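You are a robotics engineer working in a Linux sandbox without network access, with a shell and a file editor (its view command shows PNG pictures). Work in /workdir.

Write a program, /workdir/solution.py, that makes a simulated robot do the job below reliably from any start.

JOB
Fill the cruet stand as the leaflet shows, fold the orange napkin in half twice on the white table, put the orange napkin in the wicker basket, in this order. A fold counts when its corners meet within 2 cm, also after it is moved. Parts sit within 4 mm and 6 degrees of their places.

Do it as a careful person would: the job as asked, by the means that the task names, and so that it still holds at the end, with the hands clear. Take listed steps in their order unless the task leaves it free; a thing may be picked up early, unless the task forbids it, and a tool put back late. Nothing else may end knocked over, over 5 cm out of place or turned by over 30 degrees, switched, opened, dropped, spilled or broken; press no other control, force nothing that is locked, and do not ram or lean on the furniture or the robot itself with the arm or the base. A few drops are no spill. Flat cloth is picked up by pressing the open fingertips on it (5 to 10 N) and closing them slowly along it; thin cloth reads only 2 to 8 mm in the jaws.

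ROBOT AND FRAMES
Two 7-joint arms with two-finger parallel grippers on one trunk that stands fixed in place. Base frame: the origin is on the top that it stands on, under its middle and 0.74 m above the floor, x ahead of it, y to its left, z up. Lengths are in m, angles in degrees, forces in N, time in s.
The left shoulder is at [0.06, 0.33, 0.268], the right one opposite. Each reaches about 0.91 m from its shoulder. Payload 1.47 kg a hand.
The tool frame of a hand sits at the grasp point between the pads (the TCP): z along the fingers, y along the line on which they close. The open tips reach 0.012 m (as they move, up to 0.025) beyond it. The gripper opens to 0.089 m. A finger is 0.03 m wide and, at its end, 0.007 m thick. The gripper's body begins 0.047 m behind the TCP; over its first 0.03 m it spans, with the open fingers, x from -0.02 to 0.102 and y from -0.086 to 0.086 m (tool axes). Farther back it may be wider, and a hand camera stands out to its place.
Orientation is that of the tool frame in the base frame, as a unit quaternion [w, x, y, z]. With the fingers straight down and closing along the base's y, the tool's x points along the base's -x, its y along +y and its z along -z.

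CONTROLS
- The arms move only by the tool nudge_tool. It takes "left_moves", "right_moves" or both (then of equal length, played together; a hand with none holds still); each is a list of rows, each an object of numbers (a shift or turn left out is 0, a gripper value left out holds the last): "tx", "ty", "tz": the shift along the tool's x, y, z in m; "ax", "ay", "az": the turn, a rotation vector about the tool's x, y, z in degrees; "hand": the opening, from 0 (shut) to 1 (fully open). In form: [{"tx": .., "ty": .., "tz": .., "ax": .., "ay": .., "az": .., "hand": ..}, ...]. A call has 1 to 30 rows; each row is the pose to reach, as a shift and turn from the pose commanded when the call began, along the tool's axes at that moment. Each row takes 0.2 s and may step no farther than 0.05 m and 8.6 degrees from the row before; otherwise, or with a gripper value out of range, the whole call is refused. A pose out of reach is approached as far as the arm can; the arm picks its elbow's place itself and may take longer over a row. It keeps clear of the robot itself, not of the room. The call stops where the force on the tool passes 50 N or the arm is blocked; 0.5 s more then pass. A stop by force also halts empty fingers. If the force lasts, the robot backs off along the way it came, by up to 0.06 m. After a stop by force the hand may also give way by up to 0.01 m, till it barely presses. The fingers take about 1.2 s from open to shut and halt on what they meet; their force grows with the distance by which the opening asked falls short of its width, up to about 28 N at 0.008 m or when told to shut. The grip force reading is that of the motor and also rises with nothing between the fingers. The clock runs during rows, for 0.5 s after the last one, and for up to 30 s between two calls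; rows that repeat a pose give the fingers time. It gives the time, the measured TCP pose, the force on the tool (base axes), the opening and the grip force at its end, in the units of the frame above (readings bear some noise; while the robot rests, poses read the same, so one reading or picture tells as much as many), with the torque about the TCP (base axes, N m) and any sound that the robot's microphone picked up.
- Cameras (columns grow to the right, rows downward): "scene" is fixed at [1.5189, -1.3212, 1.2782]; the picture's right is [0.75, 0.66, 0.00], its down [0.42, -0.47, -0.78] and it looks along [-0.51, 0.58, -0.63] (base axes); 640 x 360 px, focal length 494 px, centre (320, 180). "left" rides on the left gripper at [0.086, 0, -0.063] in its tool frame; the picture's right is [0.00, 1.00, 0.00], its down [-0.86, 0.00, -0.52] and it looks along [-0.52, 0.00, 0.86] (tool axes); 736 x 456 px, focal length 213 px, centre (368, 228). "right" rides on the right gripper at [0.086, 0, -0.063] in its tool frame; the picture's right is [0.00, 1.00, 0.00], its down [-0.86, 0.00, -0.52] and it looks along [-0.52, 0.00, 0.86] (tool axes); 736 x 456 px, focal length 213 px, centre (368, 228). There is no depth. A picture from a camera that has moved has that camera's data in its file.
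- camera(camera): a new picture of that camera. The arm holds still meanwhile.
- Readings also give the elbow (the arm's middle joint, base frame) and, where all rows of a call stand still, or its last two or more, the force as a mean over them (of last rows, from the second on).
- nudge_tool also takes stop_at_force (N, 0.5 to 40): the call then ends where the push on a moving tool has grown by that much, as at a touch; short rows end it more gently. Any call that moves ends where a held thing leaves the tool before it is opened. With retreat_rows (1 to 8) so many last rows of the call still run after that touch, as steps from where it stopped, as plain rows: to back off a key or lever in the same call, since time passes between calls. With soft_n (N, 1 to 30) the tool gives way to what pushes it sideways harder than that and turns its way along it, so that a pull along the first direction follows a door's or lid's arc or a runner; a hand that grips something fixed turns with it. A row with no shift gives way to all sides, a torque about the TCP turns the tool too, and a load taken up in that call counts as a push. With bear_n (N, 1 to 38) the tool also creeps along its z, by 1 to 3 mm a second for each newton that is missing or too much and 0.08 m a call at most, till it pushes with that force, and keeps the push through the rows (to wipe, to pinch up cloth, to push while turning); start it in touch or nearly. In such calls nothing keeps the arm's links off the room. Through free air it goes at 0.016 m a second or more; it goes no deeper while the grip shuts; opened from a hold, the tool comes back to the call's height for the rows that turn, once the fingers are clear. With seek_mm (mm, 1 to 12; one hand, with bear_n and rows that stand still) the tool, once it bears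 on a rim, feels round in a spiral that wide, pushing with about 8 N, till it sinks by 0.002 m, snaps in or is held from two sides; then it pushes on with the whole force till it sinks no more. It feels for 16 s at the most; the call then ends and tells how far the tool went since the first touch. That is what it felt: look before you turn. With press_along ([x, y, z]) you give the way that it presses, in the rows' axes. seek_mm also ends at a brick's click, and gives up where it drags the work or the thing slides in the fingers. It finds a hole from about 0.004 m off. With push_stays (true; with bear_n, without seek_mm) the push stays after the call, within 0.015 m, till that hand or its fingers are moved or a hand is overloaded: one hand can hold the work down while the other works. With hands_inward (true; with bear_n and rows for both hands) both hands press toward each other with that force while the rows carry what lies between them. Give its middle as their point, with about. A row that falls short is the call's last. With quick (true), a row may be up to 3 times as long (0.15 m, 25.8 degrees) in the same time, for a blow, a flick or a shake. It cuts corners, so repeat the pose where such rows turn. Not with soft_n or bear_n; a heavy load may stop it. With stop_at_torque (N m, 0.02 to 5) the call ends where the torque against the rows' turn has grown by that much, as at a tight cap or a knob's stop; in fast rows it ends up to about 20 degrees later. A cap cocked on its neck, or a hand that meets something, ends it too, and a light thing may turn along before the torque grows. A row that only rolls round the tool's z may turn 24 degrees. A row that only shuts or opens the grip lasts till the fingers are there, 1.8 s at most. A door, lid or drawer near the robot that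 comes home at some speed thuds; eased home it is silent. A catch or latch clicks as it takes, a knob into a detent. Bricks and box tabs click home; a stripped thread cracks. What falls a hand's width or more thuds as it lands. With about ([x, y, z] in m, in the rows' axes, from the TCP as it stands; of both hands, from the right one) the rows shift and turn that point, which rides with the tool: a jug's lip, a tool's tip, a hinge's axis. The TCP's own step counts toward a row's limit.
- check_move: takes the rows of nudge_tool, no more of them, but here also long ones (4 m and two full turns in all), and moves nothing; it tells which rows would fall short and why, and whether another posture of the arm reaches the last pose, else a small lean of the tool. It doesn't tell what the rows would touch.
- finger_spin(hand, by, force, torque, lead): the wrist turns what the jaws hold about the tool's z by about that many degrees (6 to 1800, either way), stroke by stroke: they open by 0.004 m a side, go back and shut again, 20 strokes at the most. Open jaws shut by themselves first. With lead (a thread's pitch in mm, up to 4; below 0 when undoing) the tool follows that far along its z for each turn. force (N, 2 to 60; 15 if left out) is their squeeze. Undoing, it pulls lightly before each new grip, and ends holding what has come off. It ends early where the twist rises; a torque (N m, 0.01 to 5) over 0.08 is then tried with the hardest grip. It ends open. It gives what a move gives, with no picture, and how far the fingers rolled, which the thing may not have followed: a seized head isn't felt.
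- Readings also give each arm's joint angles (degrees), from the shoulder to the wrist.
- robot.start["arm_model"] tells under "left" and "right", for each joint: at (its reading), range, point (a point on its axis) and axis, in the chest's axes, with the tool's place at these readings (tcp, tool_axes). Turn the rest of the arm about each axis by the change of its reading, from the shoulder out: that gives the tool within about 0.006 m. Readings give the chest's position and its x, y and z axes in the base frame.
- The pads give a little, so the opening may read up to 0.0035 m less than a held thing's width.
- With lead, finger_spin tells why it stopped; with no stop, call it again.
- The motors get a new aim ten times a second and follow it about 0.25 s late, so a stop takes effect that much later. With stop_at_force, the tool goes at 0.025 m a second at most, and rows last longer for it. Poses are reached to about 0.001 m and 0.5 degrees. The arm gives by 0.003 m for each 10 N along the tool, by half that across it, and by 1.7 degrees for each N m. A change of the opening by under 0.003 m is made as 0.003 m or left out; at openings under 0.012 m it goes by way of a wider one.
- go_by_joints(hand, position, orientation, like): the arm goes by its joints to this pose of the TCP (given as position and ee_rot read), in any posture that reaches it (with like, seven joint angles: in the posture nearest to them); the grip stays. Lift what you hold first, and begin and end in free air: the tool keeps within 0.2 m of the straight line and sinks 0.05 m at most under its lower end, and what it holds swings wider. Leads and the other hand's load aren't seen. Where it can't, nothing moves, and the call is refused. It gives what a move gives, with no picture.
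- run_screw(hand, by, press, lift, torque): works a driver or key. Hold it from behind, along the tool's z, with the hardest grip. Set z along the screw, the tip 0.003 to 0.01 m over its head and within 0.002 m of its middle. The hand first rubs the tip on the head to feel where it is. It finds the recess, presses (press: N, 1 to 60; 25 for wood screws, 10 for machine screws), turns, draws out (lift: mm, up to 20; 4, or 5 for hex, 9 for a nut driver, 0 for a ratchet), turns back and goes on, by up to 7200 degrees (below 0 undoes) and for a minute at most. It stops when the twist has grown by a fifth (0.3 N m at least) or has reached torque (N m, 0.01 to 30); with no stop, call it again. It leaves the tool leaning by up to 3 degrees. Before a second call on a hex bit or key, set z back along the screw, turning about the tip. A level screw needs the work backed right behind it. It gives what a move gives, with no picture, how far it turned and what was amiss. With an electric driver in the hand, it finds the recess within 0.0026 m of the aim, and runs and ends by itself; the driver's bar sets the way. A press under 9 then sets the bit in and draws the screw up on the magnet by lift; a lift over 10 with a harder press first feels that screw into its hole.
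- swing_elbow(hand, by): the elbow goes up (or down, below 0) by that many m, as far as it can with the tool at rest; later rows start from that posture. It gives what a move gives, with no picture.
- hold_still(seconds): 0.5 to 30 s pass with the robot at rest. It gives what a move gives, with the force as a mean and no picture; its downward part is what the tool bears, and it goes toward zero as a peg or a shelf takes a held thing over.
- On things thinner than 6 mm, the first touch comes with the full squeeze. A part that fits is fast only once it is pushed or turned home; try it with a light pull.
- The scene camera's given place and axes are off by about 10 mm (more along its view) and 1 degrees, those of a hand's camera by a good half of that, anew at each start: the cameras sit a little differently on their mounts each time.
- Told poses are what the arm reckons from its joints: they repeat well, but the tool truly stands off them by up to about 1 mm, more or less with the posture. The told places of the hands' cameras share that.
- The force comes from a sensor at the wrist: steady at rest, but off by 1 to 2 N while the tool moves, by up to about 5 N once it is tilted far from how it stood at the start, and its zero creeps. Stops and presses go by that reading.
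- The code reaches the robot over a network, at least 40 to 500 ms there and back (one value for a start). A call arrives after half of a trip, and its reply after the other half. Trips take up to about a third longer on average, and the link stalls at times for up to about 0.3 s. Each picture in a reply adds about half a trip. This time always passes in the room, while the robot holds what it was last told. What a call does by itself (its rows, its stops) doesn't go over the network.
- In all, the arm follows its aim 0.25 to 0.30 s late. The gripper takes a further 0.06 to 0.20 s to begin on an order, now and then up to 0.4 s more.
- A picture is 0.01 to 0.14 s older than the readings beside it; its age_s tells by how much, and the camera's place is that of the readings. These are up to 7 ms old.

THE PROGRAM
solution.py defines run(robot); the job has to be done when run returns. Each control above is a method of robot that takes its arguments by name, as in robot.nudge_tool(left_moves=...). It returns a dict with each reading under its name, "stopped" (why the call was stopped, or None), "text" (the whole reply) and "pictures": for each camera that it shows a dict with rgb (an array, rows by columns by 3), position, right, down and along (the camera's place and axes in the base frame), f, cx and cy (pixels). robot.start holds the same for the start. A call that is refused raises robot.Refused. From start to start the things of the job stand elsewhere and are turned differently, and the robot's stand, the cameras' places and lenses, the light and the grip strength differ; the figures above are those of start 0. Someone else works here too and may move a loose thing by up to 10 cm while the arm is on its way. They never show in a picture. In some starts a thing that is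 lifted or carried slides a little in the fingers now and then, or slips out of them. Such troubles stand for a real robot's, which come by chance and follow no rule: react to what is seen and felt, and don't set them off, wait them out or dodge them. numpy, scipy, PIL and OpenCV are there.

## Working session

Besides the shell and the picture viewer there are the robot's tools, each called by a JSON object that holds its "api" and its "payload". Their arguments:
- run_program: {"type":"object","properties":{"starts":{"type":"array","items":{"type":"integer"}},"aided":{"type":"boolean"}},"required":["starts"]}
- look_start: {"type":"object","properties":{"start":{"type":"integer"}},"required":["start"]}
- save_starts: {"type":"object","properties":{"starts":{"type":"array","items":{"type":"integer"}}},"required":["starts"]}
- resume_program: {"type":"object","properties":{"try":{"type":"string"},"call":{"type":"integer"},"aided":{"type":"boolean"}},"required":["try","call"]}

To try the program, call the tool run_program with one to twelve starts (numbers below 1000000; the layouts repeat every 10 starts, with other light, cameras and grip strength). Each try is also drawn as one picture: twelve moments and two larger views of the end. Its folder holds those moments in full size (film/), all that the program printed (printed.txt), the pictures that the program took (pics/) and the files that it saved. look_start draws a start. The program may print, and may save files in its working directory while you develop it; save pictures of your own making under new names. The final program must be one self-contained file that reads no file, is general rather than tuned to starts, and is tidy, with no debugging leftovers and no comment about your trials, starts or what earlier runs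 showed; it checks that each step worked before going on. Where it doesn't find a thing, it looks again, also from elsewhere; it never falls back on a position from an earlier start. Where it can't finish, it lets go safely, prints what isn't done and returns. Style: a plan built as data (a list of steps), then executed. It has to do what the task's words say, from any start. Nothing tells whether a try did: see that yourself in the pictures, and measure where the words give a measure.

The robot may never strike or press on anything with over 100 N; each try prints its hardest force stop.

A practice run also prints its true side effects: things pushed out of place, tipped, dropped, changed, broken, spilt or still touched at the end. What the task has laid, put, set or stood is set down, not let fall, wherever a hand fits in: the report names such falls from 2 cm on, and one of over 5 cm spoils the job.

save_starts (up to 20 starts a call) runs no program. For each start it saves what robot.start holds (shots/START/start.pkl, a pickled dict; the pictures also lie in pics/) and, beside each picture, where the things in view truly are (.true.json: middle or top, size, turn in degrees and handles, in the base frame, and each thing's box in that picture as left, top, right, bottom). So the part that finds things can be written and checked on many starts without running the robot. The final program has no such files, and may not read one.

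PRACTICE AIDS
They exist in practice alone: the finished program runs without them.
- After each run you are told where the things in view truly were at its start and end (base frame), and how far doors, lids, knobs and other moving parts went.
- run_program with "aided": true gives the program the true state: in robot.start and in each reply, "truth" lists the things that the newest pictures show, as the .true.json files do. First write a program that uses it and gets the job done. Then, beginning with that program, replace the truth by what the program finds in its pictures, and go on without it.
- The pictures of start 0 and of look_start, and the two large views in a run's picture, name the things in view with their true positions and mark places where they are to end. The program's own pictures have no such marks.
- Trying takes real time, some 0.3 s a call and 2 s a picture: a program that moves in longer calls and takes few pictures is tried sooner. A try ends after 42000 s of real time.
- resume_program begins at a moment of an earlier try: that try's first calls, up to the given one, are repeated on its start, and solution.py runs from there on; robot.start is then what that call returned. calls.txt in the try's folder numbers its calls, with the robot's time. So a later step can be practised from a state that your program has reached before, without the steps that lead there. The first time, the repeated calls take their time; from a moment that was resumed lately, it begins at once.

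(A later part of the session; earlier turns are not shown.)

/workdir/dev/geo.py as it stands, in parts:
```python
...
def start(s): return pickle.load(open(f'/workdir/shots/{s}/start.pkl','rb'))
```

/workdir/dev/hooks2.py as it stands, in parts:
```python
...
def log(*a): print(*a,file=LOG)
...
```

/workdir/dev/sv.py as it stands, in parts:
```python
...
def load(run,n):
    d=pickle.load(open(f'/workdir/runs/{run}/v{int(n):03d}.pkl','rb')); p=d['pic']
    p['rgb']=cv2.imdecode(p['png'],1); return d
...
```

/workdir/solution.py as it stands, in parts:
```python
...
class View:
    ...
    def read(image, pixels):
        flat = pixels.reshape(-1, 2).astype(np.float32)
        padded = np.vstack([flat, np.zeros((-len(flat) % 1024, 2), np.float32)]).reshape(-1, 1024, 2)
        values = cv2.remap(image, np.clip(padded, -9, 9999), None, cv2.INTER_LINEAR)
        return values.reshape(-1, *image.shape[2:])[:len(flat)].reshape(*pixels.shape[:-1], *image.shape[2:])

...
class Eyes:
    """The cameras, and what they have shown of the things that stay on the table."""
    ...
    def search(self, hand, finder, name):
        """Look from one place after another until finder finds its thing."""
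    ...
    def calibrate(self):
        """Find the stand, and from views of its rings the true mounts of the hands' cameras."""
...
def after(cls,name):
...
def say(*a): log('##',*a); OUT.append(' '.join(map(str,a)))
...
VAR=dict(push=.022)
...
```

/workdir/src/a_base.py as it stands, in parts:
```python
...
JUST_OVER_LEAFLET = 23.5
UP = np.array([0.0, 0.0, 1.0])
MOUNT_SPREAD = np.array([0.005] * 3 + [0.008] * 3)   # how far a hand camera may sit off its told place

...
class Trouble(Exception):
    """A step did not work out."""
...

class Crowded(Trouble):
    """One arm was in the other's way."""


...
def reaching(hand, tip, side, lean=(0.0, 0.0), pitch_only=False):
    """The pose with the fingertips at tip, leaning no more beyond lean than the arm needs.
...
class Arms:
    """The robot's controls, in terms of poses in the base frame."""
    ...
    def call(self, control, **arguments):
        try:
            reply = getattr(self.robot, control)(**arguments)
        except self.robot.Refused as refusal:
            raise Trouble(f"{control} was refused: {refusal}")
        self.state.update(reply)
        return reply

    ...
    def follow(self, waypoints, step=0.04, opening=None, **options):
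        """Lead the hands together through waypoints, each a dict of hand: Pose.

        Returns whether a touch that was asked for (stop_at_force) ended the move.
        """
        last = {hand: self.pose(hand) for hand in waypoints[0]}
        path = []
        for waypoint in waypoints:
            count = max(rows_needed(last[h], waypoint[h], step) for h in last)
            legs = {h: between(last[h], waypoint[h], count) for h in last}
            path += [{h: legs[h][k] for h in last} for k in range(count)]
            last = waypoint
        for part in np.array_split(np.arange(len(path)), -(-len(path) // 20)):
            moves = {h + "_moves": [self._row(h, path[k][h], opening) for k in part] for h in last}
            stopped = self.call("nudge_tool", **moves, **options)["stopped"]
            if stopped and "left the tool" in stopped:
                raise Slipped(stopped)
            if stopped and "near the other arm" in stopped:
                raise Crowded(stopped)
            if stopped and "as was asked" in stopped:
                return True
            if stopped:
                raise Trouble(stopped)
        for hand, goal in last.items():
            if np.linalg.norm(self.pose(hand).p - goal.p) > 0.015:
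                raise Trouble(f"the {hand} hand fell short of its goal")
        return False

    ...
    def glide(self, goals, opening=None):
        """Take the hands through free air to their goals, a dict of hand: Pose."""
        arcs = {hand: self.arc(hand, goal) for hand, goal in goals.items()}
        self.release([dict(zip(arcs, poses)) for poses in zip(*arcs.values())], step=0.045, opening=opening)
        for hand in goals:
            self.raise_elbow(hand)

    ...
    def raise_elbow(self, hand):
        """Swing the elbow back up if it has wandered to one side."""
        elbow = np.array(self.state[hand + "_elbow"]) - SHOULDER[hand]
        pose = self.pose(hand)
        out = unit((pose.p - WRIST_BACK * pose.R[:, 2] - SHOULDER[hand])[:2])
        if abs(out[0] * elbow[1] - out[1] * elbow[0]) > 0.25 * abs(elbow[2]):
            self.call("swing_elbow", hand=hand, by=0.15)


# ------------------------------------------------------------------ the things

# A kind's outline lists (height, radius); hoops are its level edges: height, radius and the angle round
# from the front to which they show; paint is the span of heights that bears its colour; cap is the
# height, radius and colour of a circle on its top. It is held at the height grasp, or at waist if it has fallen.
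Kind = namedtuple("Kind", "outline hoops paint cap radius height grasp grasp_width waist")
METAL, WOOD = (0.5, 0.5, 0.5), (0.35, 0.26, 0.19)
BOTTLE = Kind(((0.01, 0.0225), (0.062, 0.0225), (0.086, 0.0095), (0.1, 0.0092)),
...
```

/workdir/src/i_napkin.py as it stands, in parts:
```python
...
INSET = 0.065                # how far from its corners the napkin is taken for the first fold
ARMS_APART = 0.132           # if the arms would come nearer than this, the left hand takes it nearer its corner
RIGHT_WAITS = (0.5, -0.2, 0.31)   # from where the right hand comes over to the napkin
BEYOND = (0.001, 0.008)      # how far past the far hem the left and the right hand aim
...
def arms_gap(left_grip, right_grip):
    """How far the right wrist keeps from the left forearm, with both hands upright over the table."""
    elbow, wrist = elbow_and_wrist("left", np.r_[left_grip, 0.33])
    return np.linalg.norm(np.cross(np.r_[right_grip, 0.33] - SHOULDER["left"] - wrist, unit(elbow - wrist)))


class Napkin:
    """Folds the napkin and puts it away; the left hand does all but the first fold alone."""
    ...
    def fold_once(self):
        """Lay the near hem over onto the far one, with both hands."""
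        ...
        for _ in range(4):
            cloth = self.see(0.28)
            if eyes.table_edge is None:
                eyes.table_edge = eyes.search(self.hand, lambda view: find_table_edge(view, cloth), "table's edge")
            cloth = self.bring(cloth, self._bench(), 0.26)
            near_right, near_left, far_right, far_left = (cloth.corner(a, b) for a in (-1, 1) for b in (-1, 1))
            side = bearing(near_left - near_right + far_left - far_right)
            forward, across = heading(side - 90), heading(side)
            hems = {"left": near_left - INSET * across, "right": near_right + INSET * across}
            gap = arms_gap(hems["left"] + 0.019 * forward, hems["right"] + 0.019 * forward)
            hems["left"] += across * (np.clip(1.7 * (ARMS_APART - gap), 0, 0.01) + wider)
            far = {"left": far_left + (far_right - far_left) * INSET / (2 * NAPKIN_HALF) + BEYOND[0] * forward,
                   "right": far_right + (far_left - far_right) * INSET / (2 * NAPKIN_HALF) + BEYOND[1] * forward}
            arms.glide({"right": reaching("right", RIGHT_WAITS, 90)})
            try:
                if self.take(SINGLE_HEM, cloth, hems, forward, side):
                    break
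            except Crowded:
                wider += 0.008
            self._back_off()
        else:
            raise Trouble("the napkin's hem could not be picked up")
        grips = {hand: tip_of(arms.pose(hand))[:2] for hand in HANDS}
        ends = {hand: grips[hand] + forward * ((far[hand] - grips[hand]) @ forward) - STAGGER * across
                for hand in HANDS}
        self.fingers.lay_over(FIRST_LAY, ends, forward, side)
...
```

```bash
cd /workdir; python - <<'E'
p='src/a_base.py'; s=open(p).read()
s=s.replace('''class Crowded(Trouble):
    """One arm was in the other's way."""''','''class Blocked(Trouble):
    """An arm did not get to where it was sent."""''')
s=s.replace('raise Crowded(stopped)','raise Blocked(stopped)')
s=s.replace('raise Trouble(f"the {hand} hand fell short of its goal")','raise Blocked(f"the {hand} hand fell short of its goal")')
s=s.replace('''            self.call("swing_elbow", hand=hand, by=0.15)
''','''            self.call("swing_elbow", hand=hand, by=0.15)

    def lean_left_elbow(self):
        """Swing the left elbow a little outward, which leaves the right hand more room under that arm."""
        joints = np.array(self.state["left_joint angles"])
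        if joints[2] > ELBOW_OUT + 3:
            self.call("go_by_joints", hand="left", position=list(self.state["left_position"]),
                      orientation=list(self.state["left_ee_rot"]),
                      like=(joints + (ELBOW_OUT - joints[2]) * ELBOW_SWING).tolist())
''')
s=s.replace('''UP = np.array([0.0, 0.0, 1.0])
''','''ELBOW_OUT = -10.0            # the left arm's third joint with the elbow a little outward
ELBOW_SWING = np.array([-1.4, 0, 1, 0, 1.2, 0, -1])   # how its joints turn together to swing the elbow alone
UP = np.array([0.0, 0.0, 1.0])
''')
open(p,'w').write(s)
p='src/i_napkin.py'; s=open(p).read()
s=s.replace('''ARMS_APART = 0.132           # if the arms would come nearer than this, the left hand takes it nearer its corner
''','')
s=s.replace('''            hems = {"left": near_left - INSET * across, "right": near_right + INSET * across}
            gap = arms_gap(hems["left"] + 0.019 * forward, hems["right"] + 0.019 * forward)
            hems["left"] += across * (np.clip(1.7 * (ARMS_APART - gap), 0, 0.01) + wider)
''','''            hems = {"left": near_left - (INSET - wider) * across, "right": near_right + INSET * across}
''')
s=s.replace('''            arms.glide({"right": reaching("right", RIGHT_WAITS, 90)})
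            try:
''','''            arms.lean_left_elbow()
            arms.glide({"right": reaching("right", RIGHT_WAITS, 90)})
            try:
''')
s=s.replace('except Crowded:','except Blocked:')
open(p,'w').write(s)
E
diff -r dev/src_ctx21 src
cat > dev/e59.py <<'E'

import os,re
_m=re.search(r'start(\d+)',os.getcwd()); START=int(_m.group(1)) if _m else 0
_lean=Arms.lean_left_elbow; FIRST=[1]
def lean(s):
    global ELBOW_OUT
    J=lambda: s.state['left_joint angles'][2]
    j=J()
    if FIRST and START//10%2==1:
        FIRST.pop(); joints=np.array(s.state["left_joint angles"])
        s.call("go_by_joints", hand="left", position=list(s.state["left_position"]),orientation=list(s.state["left_ee_rot"]),like=(joints + (VAR['wrong'] - joints[2]) * ELBOW_SWING).tolist()); say('staged')
    else: _lean(s)
    say('J3',j,'>',J())
Arms.lean_left_elbow=lean
@after(Napkin,'take')
def _(s,r,*a):
    if isinstance(r,Trouble): say(type(r).__name__,str(r)[:60])
def run(robot):
    arms=Arms(robot); eyes=Eyes(arms); N=Napkin(arms,eyes)
    try:
        eyes.calibrate(); N.fold_once()
    except Trouble as e: say(e)
    except Exception: print(traceback.format_exc()[-900:])
    print(START,*OUT)
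E
dev/build.sh; awk 'length>120' solution.py; dev/v.sh e59 "dict(wrong=12)"
```

```text
diff -r dev/src_ctx21/a_base.py src/a_base.py
25a26,27
> ELBOW_OUT = -10.0            # the left arm's third joint with the elbow a little outward
> ELBOW_SWING = np.array([-1.4, 0, 1, 0, 1.2, 0, -1])   # how its joints turn together to swing the elbow alone
39a42,45
> class Blocked(Trouble):
>     """An arm did not get to where it was sent."""
> 
> 
201a208,209
>             if stopped and "near the other arm" in stopped:
>                 raise Blocked(stopped)
208c216
<                 raise Trouble(f"the {hand} hand fell short of its goal")
---
>                 raise Blocked(f"the {hand} hand fell short of its goal")
260a269,276
> 
>     def lean_left_elbow(self):
>         """Swing the left elbow a little outward, which leaves the right hand more room under that arm."""
>         joints = np.array(self.state["left_joint angles"])
>         if joints[2] > ELBOW_OUT + 3:
>             self.call("go_by_joints", hand="left", position=list(self.state["left_position"]),
>                       orientation=list(self.state["left_ee_rot"]),
>                       like=(joints + (ELBOW_OUT - joints[2]) * ELBOW_SWING).tolist())
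diff -r dev/src_ctx21/i_napkin.py src/i_napkin.py
5a6
> RIGHT_WAITS = (0.5, -0.2, 0.31)   # from where the right hand comes over to the napkin
153a155
>         wider = 0.0
162c164
<             hems = {"left": near_left - INSET * across, "right": near_right + INSET * across}
---
>             hems = {"left": near_left - (INSET - wider) * across, "right": near_right + INSET * across}
165,169c167,174
<             if arms.pose("right").p[1] < -0.25:
<                 arms.glide({"right": reaching("right", [0.5, -0.2, 0.31], 90)})
<             if self.take(SINGLE_HEM, cloth, hems, forward, side):
<                 break
<             self._clear_right_hand()
---
>             arms.lean_left_elbow()
>             arms.glide({"right": reaching("right", RIGHT_WAITS, 90)})
>             try:
>                 if self.take(SINGLE_HEM, cloth, hems, forward, side):
>                     break
>             except Blocked:
>                 wider += 0.008
>             self._back_off()
176c181,182
<         self._clear_right_hand()
---
>         arms.rise("right", 0.24)
>         eyes.park("right")
190,191c196,201
<     def _clear_right_hand(self):
<         self.arms.rise("right", 0.24)
---
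>     def _back_off(self):
>         """Take the hands away from the near hem; they go together, since the left arm arches over the right one."""
>         arms = self.arms
>         arms.release([{hand: shifted(arms.pose(hand), UP * (TRAVEL_HEIGHT - tip_of(arms.pose(hand))[2]))
>                        for hand in HANDS}], step=0.025)
>         arms.glide({"left": reaching("left", np.r_[self.middle, 0.26], 0), "right": reaching("right", RIGHT_WAITS, 90)})
```

{"api": "run_program", "payload": {"starts": [24,14,13,23,21,8,5], "aided": true}}

```text
start 24: the program ran to its end; ended at 163 s after 73 calls; force stops 0; side effects: basket napkin is still touched; picture: runs/104_start24/film.png
truly, at the start (base frame, m): cruet stand middle [0.485, 0.005, 0.082], turned 90.0 degrees; table oil bottle middle [0.636, -0.18, 0.068], turned 98.0 degrees; green sauce bottle middle [0.725, -0.168, 0.068], turned 98.0 degrees; table vinegar bottle middle [0.547, -0.192, 0.068], turned 98.0 degrees; table salt shaker middle [0.611, -0.259, 0.037], turned 98.0 degrees; table pepper shaker middle [0.75, -0.241, 0.037], turned 98.0 degrees; table paprika shaker middle [0.542, -0.268, 0.037], turned 98.0 degrees; toothpick holder middle [0.68, -0.25, 0.037], turned 98.0 degrees; orange napkin middle [0.647, 0.527, 0.0], its own corners [[0.813, 0.34, 0.001], [0.83, 0.683, 0.001], [0.489, 0.707, 0.001], [0.472, 0.364, 0.001]], 100% lying open; white table top [0.39, 0.125, 0.0], turned 90.0 degrees; wicker basket inside top [0.699, 0.159, 0.004], turned 95.0 degrees; cruet leaflet middle [0.252, -0.215, 0.133], turned 87.0 degrees; brown cruet tray middle [0.64, -0.213, 0.006], turned 98.0 degrees; wicker basket middle [0.699, 0.159, 0.019], turned 95.0 degrees
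truly, at the end (base frame, m): cruet stand middle [0.436, 0.078, 0.082], turned 92.0 degrees; table oil bottle middle [0.636, -0.18, 0.068], turned 98.0 degrees; green sauce bottle middle [0.725, -0.168, 0.068], turned 98.0 degrees; table vinegar bottle middle [0.547, -0.192, 0.068], turned 98.0 degrees; table salt shaker middle [0.611, -0.259, 0.037], turned 98.0 degrees; table pepper shaker middle [0.75, -0.241, 0.037], turned 98.0 degrees; table paprika shaker middle [0.542, -0.268, 0.037], turned 98.0 degrees; toothpick holder middle [0.68, -0.25, 0.037], turned 98.0 degrees; orange napkin middle [0.473, 0.417, 0.008], its own corners [[0.539, 0.234, 0.001], [0.564, 0.576, 0.001], [0.523, 0.575, 0.007], [0.494, 0.262, 0.014]], 48% lying open; white table top [0.39, 0.125, 0.0], turned 90.0 degrees; wicker basket inside top [0.699, 0.159, 0.004], turned 95.0 degrees; wicker basket middle [0.699, 0.159, 0.019], turned 95.0 degrees; burger press plunger middle [0.49, 0.87, 0.302], slid to -0.0 (shut 0.0, open 0.085)
truly, parts that move: burger press plunger slides from 0 (shut) to 85 (open) mm: -0 at the start, -0 to -0 on the way, -0 at the end; salad spinner basket turns from 0 (shut) to 360 (open) degrees: -0 at the start, -0 to -0 on the way, -0 at the end; salad spinner lid turns from 0 (shut) to 105 (open) degrees: -0 at the start, -0 to -0 on the way, -0 at the end
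24 J3 5.0 > -10.5 o 2.3 2.0  stopped in row 8 (right hand): the arm was blocked (forearm on something outside); the commanded pose is now the measured one

start 14: the program ran to its end; ended at 156 s after 70 calls; force stops 0; side effects: none; picture: runs/104_start14/film.png
truly, at the start (base frame, m): cruet stand middle [0.485, 0.005, 0.082], turned 90.0 degrees; table oil bottle middle [0.636, -0.18, 0.068], turned 98.0 degrees; green sauce bottle middle [0.725, -0.168, 0.068], turned 98.0 degrees; table vinegar bottle middle [0.547, -0.192, 0.068], turned 98.0 degrees; table salt shaker middle [0.611, -0.259, 0.037], turned 98.0 degrees; table pepper shaker middle [0.75, -0.241, 0.037], turned 98.0 degrees; table paprika shaker middle [0.542, -0.268, 0.037], turned 98.0 degrees; toothpick holder middle [0.68, -0.25, 0.037], turned 98.0 degrees; orange napkin middle [0.647, 0.527, 0.0], its own corners [[0.813, 0.34, 0.001], [0.83, 0.683, 0.001], [0.489, 0.707, 0.001], [0.472, 0.364, 0.001]], 100% lying open; white table top [0.39, 0.125, 0.0], turned 90.0 degrees; wicker basket inside top [0.699, 0.159, 0.004], turned 95.0 degrees; cruet leaflet middle [0.252, -0.215, 0.133], turned 87.0 degrees; brown cruet tray middle [0.64, -0.213, 0.006], turned 98.0 degrees; wicker basket middle [0.699, 0.159, 0.019], turned 95.0 degrees
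truly, at the end (base frame, m): cruet stand middle [0.485, 0.005, 0.082], turned 90.0 degrees; table oil bottle middle [0.636, -0.18, 0.068], turned 98.0 degrees; green sauce bottle middle [0.725, -0.168, 0.068], turned 98.0 degrees; table vinegar bottle middle [0.547, -0.192, 0.068], turned 98.0 degrees; table salt shaker middle [0.611, -0.259, 0.037], turned 98.0 degrees; table pepper shaker middle [0.75, -0.241, 0.037], turned 98.0 degrees; table paprika shaker middle [0.542, -0.268, 0.037], turned 98.0 degrees; toothpick holder middle [0.68, -0.25, 0.037], turned 98.0 degrees; orange napkin middle [0.48, 0.336, 0.002], its own corners [[0.504, 0.144, 0.001], [0.603, 0.473, 0.001], [0.613, 0.465, 0.002], [0.501, 0.147, 0.006]], 53% lying open; white table top [0.39, 0.125, 0.0], turned 90.0 degrees; wicker basket inside top [0.699, 0.159, 0.004], turned 95.0 degrees; cruet leaflet middle [0.252, -0.215, 0.133], turned 87.0 degrees; brown cruet tray middle [0.64, -0.213, 0.006], turned 98.0 degrees; wicker basket middle [0.699, 0.159, 0.019], turned 95.0 degrees
truly, parts that move: burger press plunger slides from 0 (shut) to 85 (open) mm: -0 at the start, -0 to -0 on the way, -0 at the end; salad spinner basket turns from 0 (shut) to 360 (open) degrees: -0 at the start, -0 to -0 on the way, -0 at the end; salad spinner lid turns from 0 (shut) to 105 (open) degrees: -0 at the start, -0 to -0 on the way, -0 at the end
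14 staged J3 -3.0 > 11.3 o 2.1 2.3  F1 R (-4,2) L (12,-5) |

start 13: the program ran to its end; ended at 138 s after 66 calls; force stops 0; side effects: none; picture: runs/104_start13/film.png
truly, at the start (base frame, m): cruet stand middle [0.466, 0.052, 0.082], turned 91.0 degrees; table oil bottle middle [0.665, -0.168, 0.068], turned 87.0 degrees; green sauce bottle middle [0.755, -0.174, 0.068], turned 87.0 degrees; table vinegar bottle middle [0.575, -0.163, 0.068], turned 87.0 degrees; table salt shaker middle [0.626, -0.241, 0.037], turned 87.0 degrees; table pepper shaker middle [0.766, -0.249, 0.037], turned 87.0 degrees; table paprika shaker middle [0.556, -0.237, 0.037], turned 87.0 degrees; toothpick holder middle [0.696, -0.245, 0.037], turned 87.0 degrees; orange napkin middle [0.645, 0.561, 0.0], its own corners [[0.838, 0.402, 0.001], [0.802, 0.743, 0.001], [0.461, 0.714, 0.001], [0.497, 0.372, 0.001]], 100% lying open; white table top [0.39, 0.175, 0.0], turned 90.0 degrees; wicker basket inside top [0.71, 0.126, 0.004], turned 93.0 degrees; cruet leaflet middle [0.258, -0.163, 0.133], turned 97.0 degrees
truly, at the end (base frame, m): cruet stand middle [0.466, 0.052, 0.082], turned 91.0 degrees; table oil bottle middle [0.665, -0.168, 0.068], turned 87.0 degrees; green sauce bottle middle [0.755, -0.174, 0.068], turned 87.0 degrees; table vinegar bottle middle [0.575, -0.163, 0.068], turned 87.0 degrees; table salt shaker middle [0.626, -0.241, 0.037], turned 87.0 degrees; table pepper shaker middle [0.766, -0.249, 0.037], turned 87.0 degrees; table paprika shaker middle [0.556, -0.237, 0.037], turned 87.0 degrees; toothpick holder middle [0.696, -0.245, 0.037], turned 87.0 degrees; orange napkin middle [0.48, 0.374, 0.002], its own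 corners [[0.527, 0.186, 0.001], [0.587, 0.525, 0.001], [0.596, 0.516, 0.002], [0.523, 0.188, 0.004]], 53% lying open; white table top [0.39, 0.175, 0.0], turned 90.0 degrees; wicker basket inside top [0.71, 0.126, 0.004], turned 93.0 degrees; cruet leaflet middle [0.258, -0.163, 0.133], turned 97.0 degrees; brown cruet tray middle [0.663, -0.201, 0.006], turned 87.0 degrees; wicker basket middle [0.71, 0.126, 0.019], turned 93.0 degrees
truly, parts that move: burger press plunger slides from 0 (shut) to 85 (open) mm: -0 at the start, -0 to -0 on the way, -0 at the end; salad spinner basket turns from 0 (shut) to 360 (open) degrees: -0 at the start, -0 to -0 on the way, -0 at the end; salad spinner lid turns from 0 (shut) to 105 (open) degrees: -0 at the start, -0 to -0 on the way, -0 at the end
13 staged J3 -5.0 > 12.0 o 2.5 2.5  F1 R (-4,1) L (11,-7) |

start 23: the program ran to its end; ended at 148 s after 70 calls; force stops 0; side effects: none; picture: runs/104_start23/film.png
truly, at the start (base frame, m): cruet stand middle [0.466, 0.052, 0.082], turned 91.0 degrees; table oil bottle middle [0.665, -0.168, 0.068], turned 87.0 degrees; green sauce bottle middle [0.755, -0.174, 0.068], turned 87.0 degrees; table vinegar bottle middle [0.575, -0.163, 0.068], turned 87.0 degrees; table salt shaker middle [0.626, -0.241, 0.037], turned 87.0 degrees; table pepper shaker middle [0.766, -0.249, 0.037], turned 87.0 degrees; table paprika shaker middle [0.556, -0.237, 0.037], turned 87.0 degrees; toothpick holder middle [0.696, -0.245, 0.037], turned 87.0 degrees; orange napkin middle [0.645, 0.561, 0.0], its own corners [[0.838, 0.402, 0.001], [0.802, 0.743, 0.001], [0.461, 0.714, 0.001], [0.497, 0.372, 0.001]], 100% lying open; white table top [0.39, 0.175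, 0.0], turned 90.0 degrees; wicker basket inside top [0.71, 0.126, 0.004], turned 93.0 degrees
truly, at the end (base frame, m): cruet stand middle [0.466, 0.052, 0.082], turned 91.0 degrees; table oil bottle middle [0.665, -0.168, 0.068], turned 87.0 degrees; green sauce bottle middle [0.755, -0.174, 0.068], turned 87.0 degrees; table vinegar bottle middle [0.575, -0.163, 0.068], turned 87.0 degrees; table salt shaker middle [0.626, -0.241, 0.037], turned 87.0 degrees; table pepper shaker middle [0.766, -0.249, 0.037], turned 87.0 degrees; table paprika shaker middle [0.556, -0.237, 0.037], turned 87.0 degrees; toothpick holder middle [0.696, -0.245, 0.037], turned 87.0 degrees; orange napkin middle [0.48, 0.374, 0.002], its own corners [[0.523, 0.186, 0.001], [0.587, 0.524, 0.001], [0.599, 0.516, 0.002], [0.523, 0.189, 0.004]], 53% lying open; white table top [0.39, 0.175, 0.0], turned 90.0 degrees; wicker basket inside top [0.71, 0.126, 0.004], turned 93.0 degrees; cruet leaflet middle [0.258, -0.163, 0.133], turned 97.0 degrees; brown cruet tray middle [0.663, -0.201, 0.006], turned 87.0 degrees; wicker basket middle [0.71, 0.126, 0.019], turned 93.0 degrees
truly, parts that move: burger press plunger slides from 0 (shut) to 85 (open) mm: -0 at the start, -0 to -0 on the way, -0 at the end; salad spinner basket turns from 0 (shut) to 360 (open) degrees: -0 at the start, -0 to -0 on the way, -0 at the end; salad spinner lid turns from 0 (shut) to 105 (open) degrees: -0 at the start, -0 to -0 on the way, -0 at the end
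23 J3 -4.0 > -10.4 o 2.0 2.4  F1 R (-1,3) L (13,-5) |

start 21: the program ran to its end; ended at 144 s after 77 calls; force stops 0; side effects: none; picture: runs/104_start21/film.png
truly, at the start (base frame, m): cruet stand middle [0.485, -0.045, 0.082], turned 90.0 degrees; table oil bottle middle [0.684, -0.261, 0.068], turned 88.0 degrees; green sauce bottle middle [0.774, -0.265, 0.068], turned 88.0 degrees; table vinegar bottle middle [0.594, -0.257, 0.068], turned 88.0 degrees; table salt shaker middle [0.646, -0.334, 0.037], turned 88.0 degrees; table pepper shaker middle [0.785, -0.34, 0.037], turned 88.0 degrees; table paprika shaker middle [0.576, -0.331, 0.037], turned 88.0 degrees; toothpick holder middle [0.716, -0.337, 0.037], turned 88.0 degrees; orange napkin middle [0.612, 0.437, 0.0], its own corners [[0.8, 0.272, 0.001], [0.774, 0.615, 0.001], [0.433, 0.595, 0.001], [0.459, 0.252, 0.001]], 100% lying open; white table top [0.39, 0.075, 0.0], turned 90.0 degrees; wicker basket inside top [0.693, 0.087, 0.004], turned 91.0 degrees; cruet leaflet middle [0.27, -0.297, 0.133], turned 90.0 degrees
truly, at the end (base frame, m): cruet stand middle [0.485, -0.045, 0.082], turned 90.0 degrees; table oil bottle middle [0.684, -0.261, 0.068], turned 88.0 degrees; green sauce bottle middle [0.774, -0.265, 0.068], turned 88.0 degrees; table vinegar bottle middle [0.594, -0.257, 0.068], turned 88.0 degrees; table salt shaker middle [0.646, -0.334, 0.037], turned 88.0 degrees; table pepper shaker middle [0.785, -0.34, 0.037], turned 88.0 degrees; table paprika shaker middle [0.576, -0.331, 0.037], turned 88.0 degrees; toothpick holder middle [0.716, -0.337, 0.037], turned 88.0 degrees; orange napkin middle [0.481, 0.278, 0.002], its own corners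 [[0.485, 0.084, 0.001], [0.621, 0.4, 0.001], [0.626, 0.392, 0.003], [0.482, 0.088, 0.005]], 53% lying open; white table top [0.39, 0.075, 0.0], turned 90.0 degrees; wicker basket inside top [0.693, 0.087, 0.004], turned 91.0 degrees; cruet leaflet middle [0.27, -0.297, 0.133], turned 90.0 degrees; brown cruet tray middle [0.682, -0.294, 0.006], turned 88.0 degrees; wicker basket middle [0.693, 0.087, 0.019], turned 91.0 degrees
truly, parts that move: burger press plunger slides from 0 (shut) to 85 (open) mm: -0 at the start, -0 to -0 on the way, -0 at the end; salad spinner lid turns from 0 (shut) to 105 (open) degrees: -0 at the start, -0 to -0 on the way, -0 at the end; salad spinner basket turns from 0 (shut) to 360 (open) degrees: -0 at the start, -0 to -0 on the way, -0 at the end; salad spinner crank turns from 0 (shut) to 360 (open) degrees: -0 at the start, -0 to -0 on the way, -0 at the end
21 J3 8.8 > -10.4 o 2.0 2.0  F1 R (-4,2) L (8,-5) |

start 8: the program ran to its end; ended at 162 s after 71 calls; force stops 0; side effects: none; picture: runs/104_start8/film.png
truly, at the start (base frame, m): cruet stand middle [0.472, -0.242, 0.082], turned 89.0 degrees; table oil bottle middle [0.676, -0.435, 0.068], turned 96.0 degrees; green sauce bottle middle [0.765, -0.425, 0.068], turned 96.0 degrees; table vinegar bottle middle [0.586, -0.445, 0.068], turned 96.0 degrees; table salt shaker middle [0.649, -0.514, 0.037], turned 96.0 degrees; table pepper shaker middle [0.788, -0.498, 0.037], turned 96.0 degrees; table paprika shaker middle [0.58, -0.521, 0.037], turned 96.0 degrees; toothpick holder middle [0.719, -0.506, 0.037], turned 96.0 degrees; orange napkin middle [0.638, 0.286, 0.0], its own corners [[0.808, 0.102, 0.001], [0.818, 0.445, 0.001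], [0.477, 0.463, 0.001], [0.466, 0.119, 0.001]], 100% lying open; white table top [0.39, -0.125, 0.0], turned 90.0 degrees; wicker basket inside top [0.697, -0.11, 0.004], turned 100.0 degrees; cruet leaflet middle [0.269, -0.472, 0.133], turned 95.0 degrees; wicker basket middle [0.697, -0.11, 0.019], turned 100.0 degrees
truly, at the end (base frame, m): cruet stand middle [0.472, -0.242, 0.082], turned 89.0 degrees; table oil bottle middle [0.676, -0.435, 0.068], turned 96.0 degrees; green sauce bottle middle [0.765, -0.425, 0.068], turned 96.0 degrees; table vinegar bottle middle [0.586, -0.445, 0.068], turned 96.0 degrees; table salt shaker middle [0.649, -0.514, 0.037], turned 96.0 degrees; table pepper shaker middle [0.788, -0.498, 0.037], turned 96.0 degrees; table paprika shaker middle [0.58, -0.521, 0.037], turned 96.0 degrees; toothpick holder middle [0.719, -0.506, 0.037], turned 96.0 degrees; orange napkin middle [0.475, 0.091, 0.002], its own corners [[0.477, -0.104, 0.001], [0.618, 0.209, 0.001], [0.62, 0.206, 0.003], [0.473, -0.098, 0.007]], 53% lying open; white table top [0.39, -0.125, 0.0], turned 90.0 degrees; wicker basket inside top [0.697, -0.11, 0.004], turned 100.0 degrees; cruet leaflet middle [0.269, -0.472, 0.133], turned 95.0 degrees; brown cruet tray middle [0.679, -0.468, 0.006], turned 96.0 degrees; wicker basket middle [0.697, -0.11, 0.019], turned 100.0 degrees
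truly, parts that move: burger press plunger slides from 0 (shut) to 85 (open) mm: -0 at the start, -0 to -0 on the way, -0 at the end; salad spinner lid turns from 0 (shut) to 105 (open) degrees: -0 at the start, -0 to -0 on the way, -0 at the end; salad spinner basket turns from 0 (shut) to 360 (open) degrees: -0 at the start, -0 to -0 on the way, -0 at the end
8 J3 -9.7 > -9.7 o 2.4 1.9  F1 R (-6,4) L (3,-2) |

start 5: the program ran to its end; ended at 143 s after 69 calls; force stops 0; side effects: none; picture: runs/104_start5/film.png
truly, at the start (base frame, m): cruet stand middle [0.485, -0.095, 0.082], turned 90.0 degrees; table oil bottle middle [0.651, -0.292, 0.068], turned 80.0 degrees; green sauce bottle middle [0.739, -0.307, 0.068], turned 80.0 degrees; table vinegar bottle middle [0.562, -0.276, 0.068], turned 80.0 degrees; table salt shaker middle [0.603, -0.36, 0.037], turned 80.0 degrees; table pepper shaker middle [0.741, -0.384, 0.037], turned 80.0 degrees; table paprika shaker middle [0.534, -0.348, 0.037], turned 80.0 degrees; toothpick holder middle [0.672, -0.372, 0.037], turned 80.0 degrees; orange napkin middle [0.665, 0.389, 0.0], its own corners [[0.834, 0.204, 0.001], [0.846, 0.547, 0.001], [0.505, 0.567, 0.001], [0.492, 0.223, 0.001]], 100% lying open; white table top [0.39, 0.025, 0.0], turned 90.0 degrees; wicker basket inside top [0.706, -0.007, 0.004], turned 98.0 degrees; cruet leaflet middle [0.249, -0.325, 0.133], turned 100.0 degrees
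truly, at the end (base frame, m): cruet stand middle [0.485, -0.095, 0.082], turned 90.0 degrees; table oil bottle middle [0.651, -0.292, 0.068], turned 80.0 degrees; green sauce bottle middle [0.739, -0.307, 0.068], turned 80.0 degrees; table vinegar bottle middle [0.562, -0.276, 0.068], turned 80.0 degrees; table salt shaker middle [0.603, -0.36, 0.037], turned 80.0 degrees; table pepper shaker middle [0.741, -0.384, 0.037], turned 80.0 degrees; table paprika shaker middle [0.534, -0.348, 0.037], turned 80.0 degrees; toothpick holder middle [0.672, -0.372, 0.037], turned 80.0 degrees; orange napkin middle [0.462, 0.231, 0.002], its own corners [[0.47, 0.037, 0.001], [0.598, 0.356, 0.001], [0.603, 0.351, 0.003], [0.469, 0.041, 0.007]], 53% lying open; white table top [0.39, 0.025, 0.0], turned 90.0 degrees; wicker basket inside top [0.706, -0.007, 0.004], turned 98.0 degrees; cruet leaflet middle [0.249, -0.325, 0.133], turned 100.0 degrees; brown cruet tray middle [0.645, -0.324, 0.006], turned 80.0 degrees
truly, parts that move: burger press plunger slides from 0 (shut) to 85 (open) mm: -0 at the start, -0 to -0 on the way, -0 at the end; salad spinner basket turns from 0 (shut) to 360 (open) degrees: -0 at the start, -0 to -0 on the way, -0 at the end; salad spinner lid turns from 0 (shut) to 105 (open) degrees: -0 at the start, -0 to -0 on the way, -0 at the end; salad spinner crank turns from 0 (shut) to 360 (open) degrees: -0 at the start, -0 to -0 on the way, -0 at the end
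5 J3 7.6 > -9.5 o 2.4 2.4  F1 R (-2,3) L (7,-3) |
```

```bash
cd /workdir; tail -32 runs/104_start24/log.txt | sed -e 's/ M\[[^]]*\]//g; s/ o0[.0-9]* g[-.0-9]*//g; s/ J\[[^]]*\]//g' | cut -c1-220; python - <<'E'
import pickle,glob
for f in sorted(glob.glob('/workdir/runs/104_start24/v*.pkl')):
    d=pickle.load(open(f,'rb'))
    t=[t for t in d['truth'] or [] if 'cruet stand' in t['name']]
    print(f[-8:],d['st']['time_s'],d['cam'],d['tag'][-30:],t and t[0]['centre'])
E
```

```text
47 106.8 fold_once/bring/slide/glide/raise_elbow swing {'hand': 'left', 'by': 0.15} L0 [0.6494, 0.5296, 0.1848] F[0.2, -0.4, 0.3]  
48 108.5 fold_once/bring/slide   L4 [0.6493, 0.529, 0.0511] F[-0.5, -0.2, 0.3]  
49 110.2 fold_once/bring/slide   L4 [0.6489, 0.528, 0.0247] F[0.0, -0.1, -0.4]  
50 111.9 fold_once/bring/slide/settle  {'bear_n': 5} L4 [0.6502, 0.5284, 0.0201] F[-0.8, -0.7, 5.7]  
51 115.5 fold_once/bring/slide  {'bear_n': 5} L13 [0.3979, 0.4838, 0.0199] F[1.9, 0.0, 7.8]  
52 117.0 fold_once/bring/slide  {'bear_n': 5} L3 [0.3837, 0.437, 0.0199] F[-0.1, 0.9, 6.4]  
53 119.1 fold_once/bring/slide/rise   L6 [0.3826, 0.4356, 0.1433] F[0.4, -0.2, -0.5]  
54 120.9 fold_once/bring/see/look_down/rise   L4 [0.382, 0.4362, 0.205] F[0.2, -0.3, 0.0]  
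55 123.5 fold_once/bring/see/look_down/glide   L8 [0.3385, 0.4207, 0.2879] F[-0.3, -0.4, -0.8]  
56 125.3 fold_once/bring/see/look_down/glide/raise_elbow swing {'hand': 'left', 'by': 0.15} L0 [0.3385, 0.4212, 0.288] F[-0.4, -0.7, -0.9]  
57 pic v019 left fold_once/bring/see/look_down
## see [0.384 0.44 ] -8.3 [0.352 0.346] ['(1,3)', '(2,1)', '(-1,3)', '(2,0)'] edge 0.7284790504790508 own [[0.195, 0.289, 0.001], [0.241, 0.629, 0.001], [0.534, 0.24, 0.001], [0.574, 0.58, 0.001]]
58 127.5 fold_once/lean/lean_left_elbow go_by {'hand': 'left', 'position': [0.3385, 0.4212, 0.288], 'orientation': [-0.027, 0.973, 0.156, 0.17], 'like': [-3.8000000000000007, -55.9, -10.0, 155.4, -12.1, 60.7, 9.9]} L0 [0
## J3 5.0 > -10.5
59 131.6 fold_once/glide   R16 [0.5007, -0.2, 0.3349] F[-0.2, 0.1, 0.4]  
60 136.5 fold_once/take/poise/glide   L16 [0.2532, 0.5625, 0.2045] F[-0.2, -0.4, -0.1] R16 [0.2235, 0.3525, 0.2047] F[0.0, 0.1, 0.1]  
61 139.2 fold_once/take/poise   L4 [0.2538, 0.5631, 0.0855] F[0.2, -0.2, -0.1] R4 [0.2238, 0.353, 0.085] F[-0.1, 0.0, 0.2]  
62 pic v020 left fold_once/take/_hem_close_up
63 pic v021 right fold_once/take/_hem_close_up
64 141.7 fold_once/take/poise   L1 [0.2514, 0.5637, 0.0849] F[0.1, -0.3, 0.0] R1 [0.2204, 0.3552, 0.085] F[0.0, 0.1, 0.2]  
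65 143.2 fold_once/take/pinch   L1 [0.2523, 0.5629, 0.0569] F[-0.2, -0.2, 0.0] R1 [0.2194, 0.3547, 0.0584] F[-0.1, 0.2, 0.9]  
66 145.0 fold_once/take/pinch   L4 [0.251, 0.5631, 0.0309] F[0.2, -0.5, -0.1] R4 [0.2202, 0.3541, 0.0295] F[-0.3, 0.0, 0.2]  
67 147.1 fold_once/take/pinch/_level  {'bear_n': 6, 'push_stays': True} L6 [0.2524, 0.5639, 0.0231] F[-1.6, -5.3, 12.4] R6 [0.2205, 0.3553, 0.023] F[-0.2, -1.4, 6.8]  
68 150.6 fold_once/take/pinch  {'bear_n': 6} L13 [0.2771, 0.5601, 0.0257] F[-0.5, 0.1, 3.9] R13 [0.2441, 0.3532, 0.0251] F[-1.2, -0.5, 6.2]  
69 152.7 fold_once/take/pinch   L6 [0.2766, 0.5597, 0.0308] F[0.3, -0.7, 0.0] R6 [0.245, 0.3508, 0.0262] F[-0.2, 0.3, 0.3]  
## o 2.3 2.0 
70 154.6 fold_once/lay_over   L5 [0.2775, 0.5599, 0.0652] F[-0.2, -0.2, 0.0] R5 [0.2458, 0.3501, 0.0652] F[-0.2, 0.3, 0.0]  
71 156.9 fold_once/lay_over   L7 [0.338, 0.5515, 0.165] F[-0.3, -0.4, -0.2] R7 [0.3048, 0.3398, 0.1661] F[-0.2, 0.4, 0.0]  
72 160.2 fold_once/lay_over   L11 [0.4833, 0.5231, 0.0768] F[-0.1, -1.2, -0.4] R11 [0.462, 0.3071, 0.0789] F[0.0, 1.0, 0.3]  
73 163.2 fold_once/lay_over   L8 [0.5324, 0.5157, 0.0317] F[0.0, -0.7, -0.2] R8 [0.5103, 0.3028, 0.0582] F[0.2, 0.8, 0.0] stopped in row 8 (right hand): the arm was blocked (forearm on something outside); the commanded p
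## TROUBLE fold_once stopped in row 8 (right hand): the arm was blocked (forearm on something outside); the commanded pose is now the measured one
## stopped in row 8 (right hand): the arm was blocked (forearm on something outside); the commanded pose is now the measured one
v000.pkl 2.2 left calibrate/search [0.485, 0.005, 0.082]
v001.pkl 15.7 right calibrate/_calibrate [0.453, 0.059, 0.082]
v002.pkl 20.4 right calibrate/_calibrate [0.442, 0.076, 0.082]
v003.pkl 25.3 right calibrate/_calibrate [0.442, 0.076, 0.082]
v004.pkl 30.1 right calibrate/_calibrate [0.442, 0.076, 0.082]
v005.pkl 30.1 right calibrate/_calibrate/search [0.442, 0.076, 0.082]
v006.pkl 39.4 right calibrate/_calibrate [0.442, 0.076, 0.082]
v007.pkl 44.1 right calibrate/_calibrate [0.442, 0.076, 0.082]
v008.pkl 50.2 right calibrate/_calibrate [0.442, 0.076, 0.082]
v009.pkl 55.0 right calibrate/_calibrate [0.442, 0.076, 0.082]
v010.pkl 67.2 left calibrate/_calibrate [0.442, 0.076, 0.082]
v011.pkl 73.2 left calibrate/_calibrate [0.442, 0.076, 0.082]
v012.pkl 80.0 left calibrate/_calibrate [0.442, 0.076, 0.082]
v013.pkl 84.8 left calibrate/_calibrate [0.442, 0.076, 0.082]
v014.pkl 93.6 left fold_once/see_basket/search [0.442, 0.076, 0.082]
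v015.pkl 93.6 scene fold_once/see_basket/search [0.442, 0.076, 0.082]
v016.pkl 97.6 left fold_once/see_basket/look_down [0.442, 0.076, 0.082]
v017.pkl 97.6 left fold_once/see/search [0.442, 0.076, 0.082]
v018.pkl 101.5 left fold_once/see/look_down [0.442, 0.076, 0.082]
v019.pkl 125.3 left fold_once/bring/see/look_down [0.442, 0.076, 0.082]
v020.pkl 139.2 left fold_once/take/_hem_close_up [0.442, 0.076, 0.082]
v021.pkl 139.2 right fold_once/take/_hem_close_up [0.442, 0.076, 0.082]
```

View /workdir/runs/104_start24/film.png

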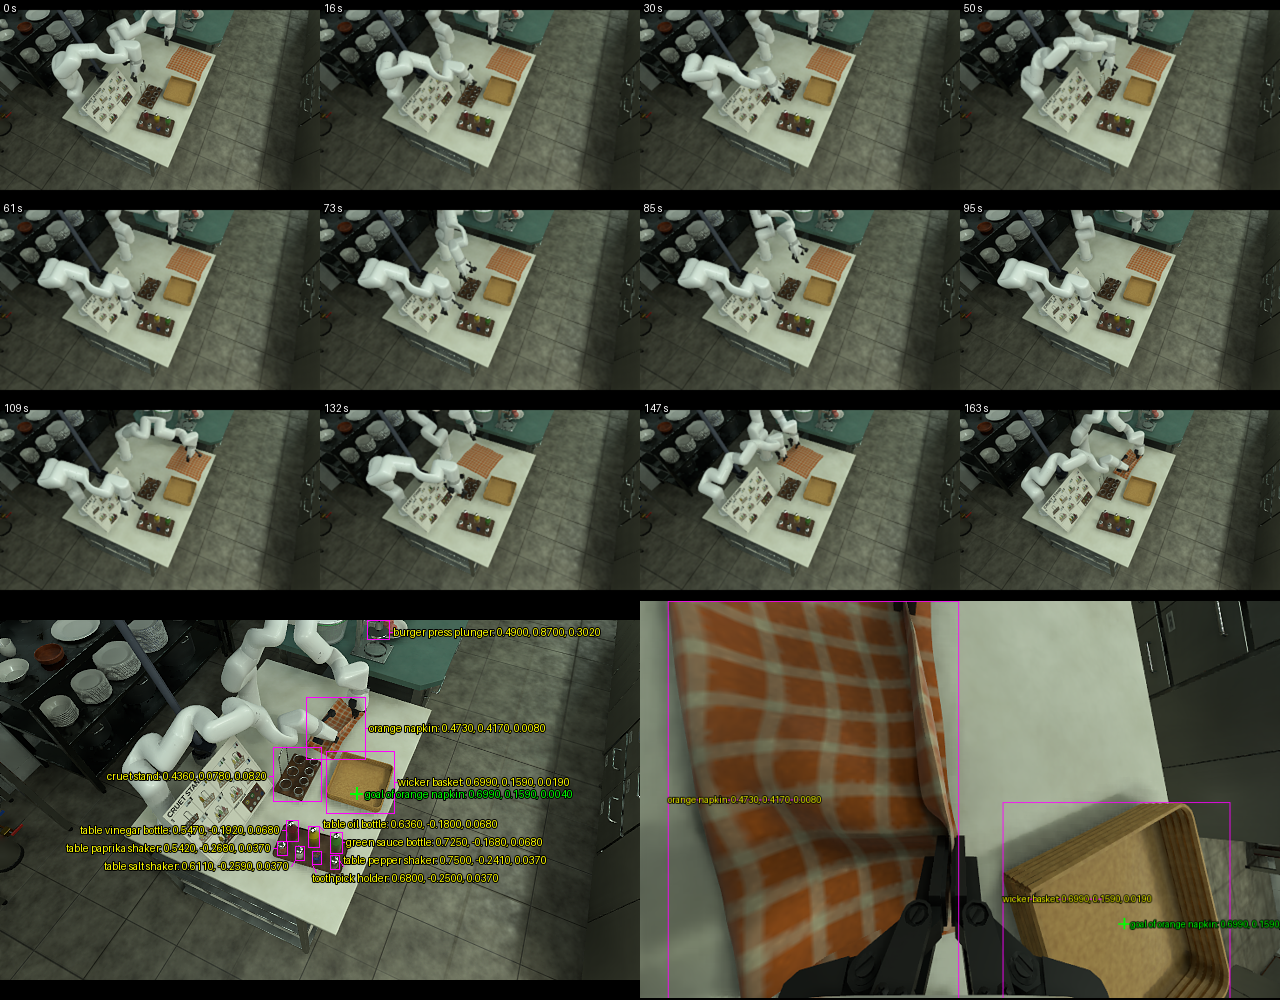

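```bash
cd /workdir; grep -E "^7[1-3] " runs/104_start24/log.txt | sed 's/.* R[0-9]* \[/R [/' | cut -c1-200; grep "## bench" runs/104_start24/log.txt; cat > dev/fk.py <<'E'
import pickle,numpy as np,glob
from scipy.spatial.transform import Rotation
st=pickle.load(open(sorted(glob.glob('/workdir/shots/*/start.pkl'))[0],'rb'))
def fk(hand,q):
    m=st['arm_model'][hand]; J=m['joints'] if 'joints' in m else m
    P=[np.array(j['point'],float) for j in J]+[np.array(m['tcp'],float)]; A=[np.array(j['axis'],float) for j in J]
    for i,j in enumerate(J):
        R=Rotation.from_rotvec(A[i]*np.radians(q[i]-j['at'])).as_matrix()
        for k in range(i+1,len(P)): P[k]=P[i]+R@(P[k]-P[i])
        for k in range(i+1,len(A)): A[k]=R@A[k]
    return np.array(P)+[0,0,.268],np.array(A)
if __name__=='__main__':
    import sys,re
    for line in open(sys.argv[1]):
        if re.match(sys.argv[2],line):
            q=eval(re.findall(r'J(\[[^]]*\])',line)[-1]); P,A=fk('right',q); print(line[:30]); print(np.c_[P[2:7],A[2:7]].round(3),P[7].round(3))
E
python dev/fk.py runs/104_start24/log.txt '7[23] '
```

```text
R [0.3048, 0.3398, 0.1661] F[-0.2, 0.4, 0.0] M[-0.06, -0.04, 0.0] o0.002 g10.3 J[82.6, 53.0, -26.0, 53.4, 22.2, 71.2, -21.3]  
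R [0.462, 0.3071, 0.0789] F[0.0, 1.0, 0.3] M[-0.01, -0.01, 0.01] o0.002 g10.1 J[69.3, 63.9, -25.3, 49.9, 26.2, 58.7, -34.4]  
R [0.5103, 0.3028, 0.0582] F[0.2, 0.8, 0.0] M[-0.03, 0.03, 0.01] o0.002 g11.0 J[70.3, 57.2, -18.2, 78.2, 38.2, 10.6, -52.7] stopped in row 8 (right hand): the arm was blocked (forearm on something out
## bench [ 0.38449198  0.43658497 -8.5933878 ]Traceback (most recent call last):
  File "/workdir/dev/fk.py", line 16, in <module>
    q=eval(re.findall(r'J(\[[^]]*\])',line)[-1]); P,A=fk('right',q); print(line[:30]); print(np.c_[P[2:7],A[2:7]].round(3),P[7].round(3))
                                                      ~~^^^^^^^^^^^
  File "/workdir/dev/fk.py", line 6, in fk
    P=[np.array(j['point'],float) for j in J]+[np.array(m['tcp'],float)]; A=[np.array(j['axis'],float) for j in J]
                ~^^^^^^^^^
TypeError: string indices must be integers, not 'str'
```

```bash
cd /workdir; python - <<'E'
import pickle,glob
st=pickle.load(open(sorted(glob.glob('/workdir/shots/*/start.pkl'))[0],'rb'))
print(str(st['arm_model']['right'])[:900])
E
```

```text
{'at': [1.91, -20.82, -40.68, 112.21, -13.61, 84.25, 144.71], 'range': [[-175.0, 175.0], [-116.0, 118.0], [-175.0, 175.0], [-3.0, 181.0], [-175.0, 175.0], [-95.0, 178.0], [-175.0, 175.0]], 'point': [[0.06, -0.33, 0.0], [0.06, -0.33, 0.0], [-0.0441, -0.3335, 0.2739], [-0.0057, -0.3664, 0.2881], [0.2677, -0.5832, 0.3275], [0.2677, -0.5832, 0.3275], [0.3292, -0.6272, 0.2302]], 'axis': [[0.0, 0.0, 1.0], [-0.0334, 0.9994, 0.0], [-0.3552, -0.0119, 0.9347], [0.5835, 0.7783, 0.2317], [0.8104, -0.5767, -0.1038], [0.5796, 0.8149, -0.0025], [-0.0045, 0.0001, -1.0]], 'slides': [False, False, False, False, False, False, False], 'tcp': [0.3285, -0.6272, 0.0804], 'tool_axes': [[-1.0, 0.0023, 0.0045], [0.0023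, 1.0, 0.0001], [-0.0045, 0.0001, -1.0]]}
```

```bash
cd /workdir; cat > dev/fk.py <<'E'
import pickle,numpy as np,glob
from scipy.spatial.transform import Rotation
st=pickle.load(open(sorted(glob.glob('/workdir/shots/*/start.pkl'))[0],'rb'))
def fk(hand,q):
    m=st['arm_model'][hand]
    P=[np.array(j,float) for j in m['point']]+[np.array(m['tcp'],float)]; A=[np.array(j,float) for j in m['axis']]
    for i,at in enumerate(m['at']):
        R=Rotation.from_rotvec(A[i]*np.radians(q[i]-at)).as_matrix()
        for k in range(i+1,len(P)): P[k]=P[i]+R@(P[k]-P[i])
        for k in range(i+1,len(A)): A[k]=R@A[k]
    return np.array(P)+[0,0,.268],np.array(A)
if __name__=='__main__':
    import sys,re
    for line in open(sys.argv[1]):
        if re.match(sys.argv[2],line):
            q=eval(re.findall(r'J(\[[^]]*\])',line)[-1]); P,A=fk('right',q); print(line[:30]); print(np.c_[P[2:7],A[2:7]].round(3),P[7].round(3))
E
python dev/fk.py runs/104_start24/log.txt '7[23] '
cat > dev/t91.py <<'E'
import sys,re,glob; sys.path.insert(0,'/workdir/dev')
from fk import *
for f in sorted(glob.glob('/workdir/runs/104_*/log.txt')+glob.glob('/workdir/runs/098_*/log.txt')):
    L=open(f).read().split('\n'); stand=None; best=None
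    for l in L:
        m=re.match(r'## mounts .*\} \[([^]]*)\]',l)
        if m: stand=np.array(m.group(1).split(),float)
        if 'fold_once/lay_over' in l and ' R' in l and 'J[' in l:
            q=eval(re.findall(r'J(\[[^]]*\])',l)[-1]); P,A=fk('right',q)
            H=np.c_[np.full(9,stand[0]-.063),stand[1]+np.linspace(-.03,.03,9),np.full(9,.158)]
            S=np.vstack([P[4]-A[4]*np.linspace(0,.34,35)[:,None],P[4]+(P[6]-P[4])*np.linspace(0,1,10)[:,None],P[6]+(P[7]-P[6])*np.linspace(0,1,10)[:,None]])
            d=np.linalg.norm(S[:,None]-H[None],axis=2).min()
            lean=np.degrees(np.arccos(-A[6][2]))
            if best is None or d<best[0]: best=(round(d,3),round(lean),P[4].round(3),P[7].round(3))
    print(f.split('/')[-2],stand.round(3),best)
E
python dev/t91.py
```

```text
72 160.2 fold_once/lay_over   
[[ 0.153 -0.084  0.397  0.317  0.84   0.44 ]
 [ 0.181 -0.072  0.354 -0.779  0.495 -0.384]
 [ 0.385  0.21   0.305  0.618  0.71  -0.338]
 [ 0.385  0.21   0.305 -0.746  0.665  0.035]
 [ 0.445  0.282  0.225  0.108  0.172 -0.979]] [0.461 0.308 0.079]
73 163.2 fold_once/lay_over   
[[ 0.143 -0.098  0.427  0.283  0.791  0.542]
 [ 0.168 -0.078  0.385 -0.837  0.479 -0.262]
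 [ 0.358  0.158  0.209  0.516  0.533 -0.671]
 [ 0.358  0.158  0.209 -0.546  0.808  0.223]
 [ 0.452  0.231  0.176  0.385  0.478 -0.79 ]] [0.51  0.303 0.057]/workdir/dev/t91.py:13: RuntimeWarning: invalid value encountered in arccos
  lean=np.degrees(np.arccos(-A[6][2]))
Traceback (most recent call last):
  File "/workdir/dev/t91.py", line 14, in <module>
    if best is None or d<best[0]: best=(round(d,3),round(lean),P[4].round(3),P[7].round(3))
                                                   ~~~~~^^^^^^
ValueError: cannot convert float NaN to integer
```

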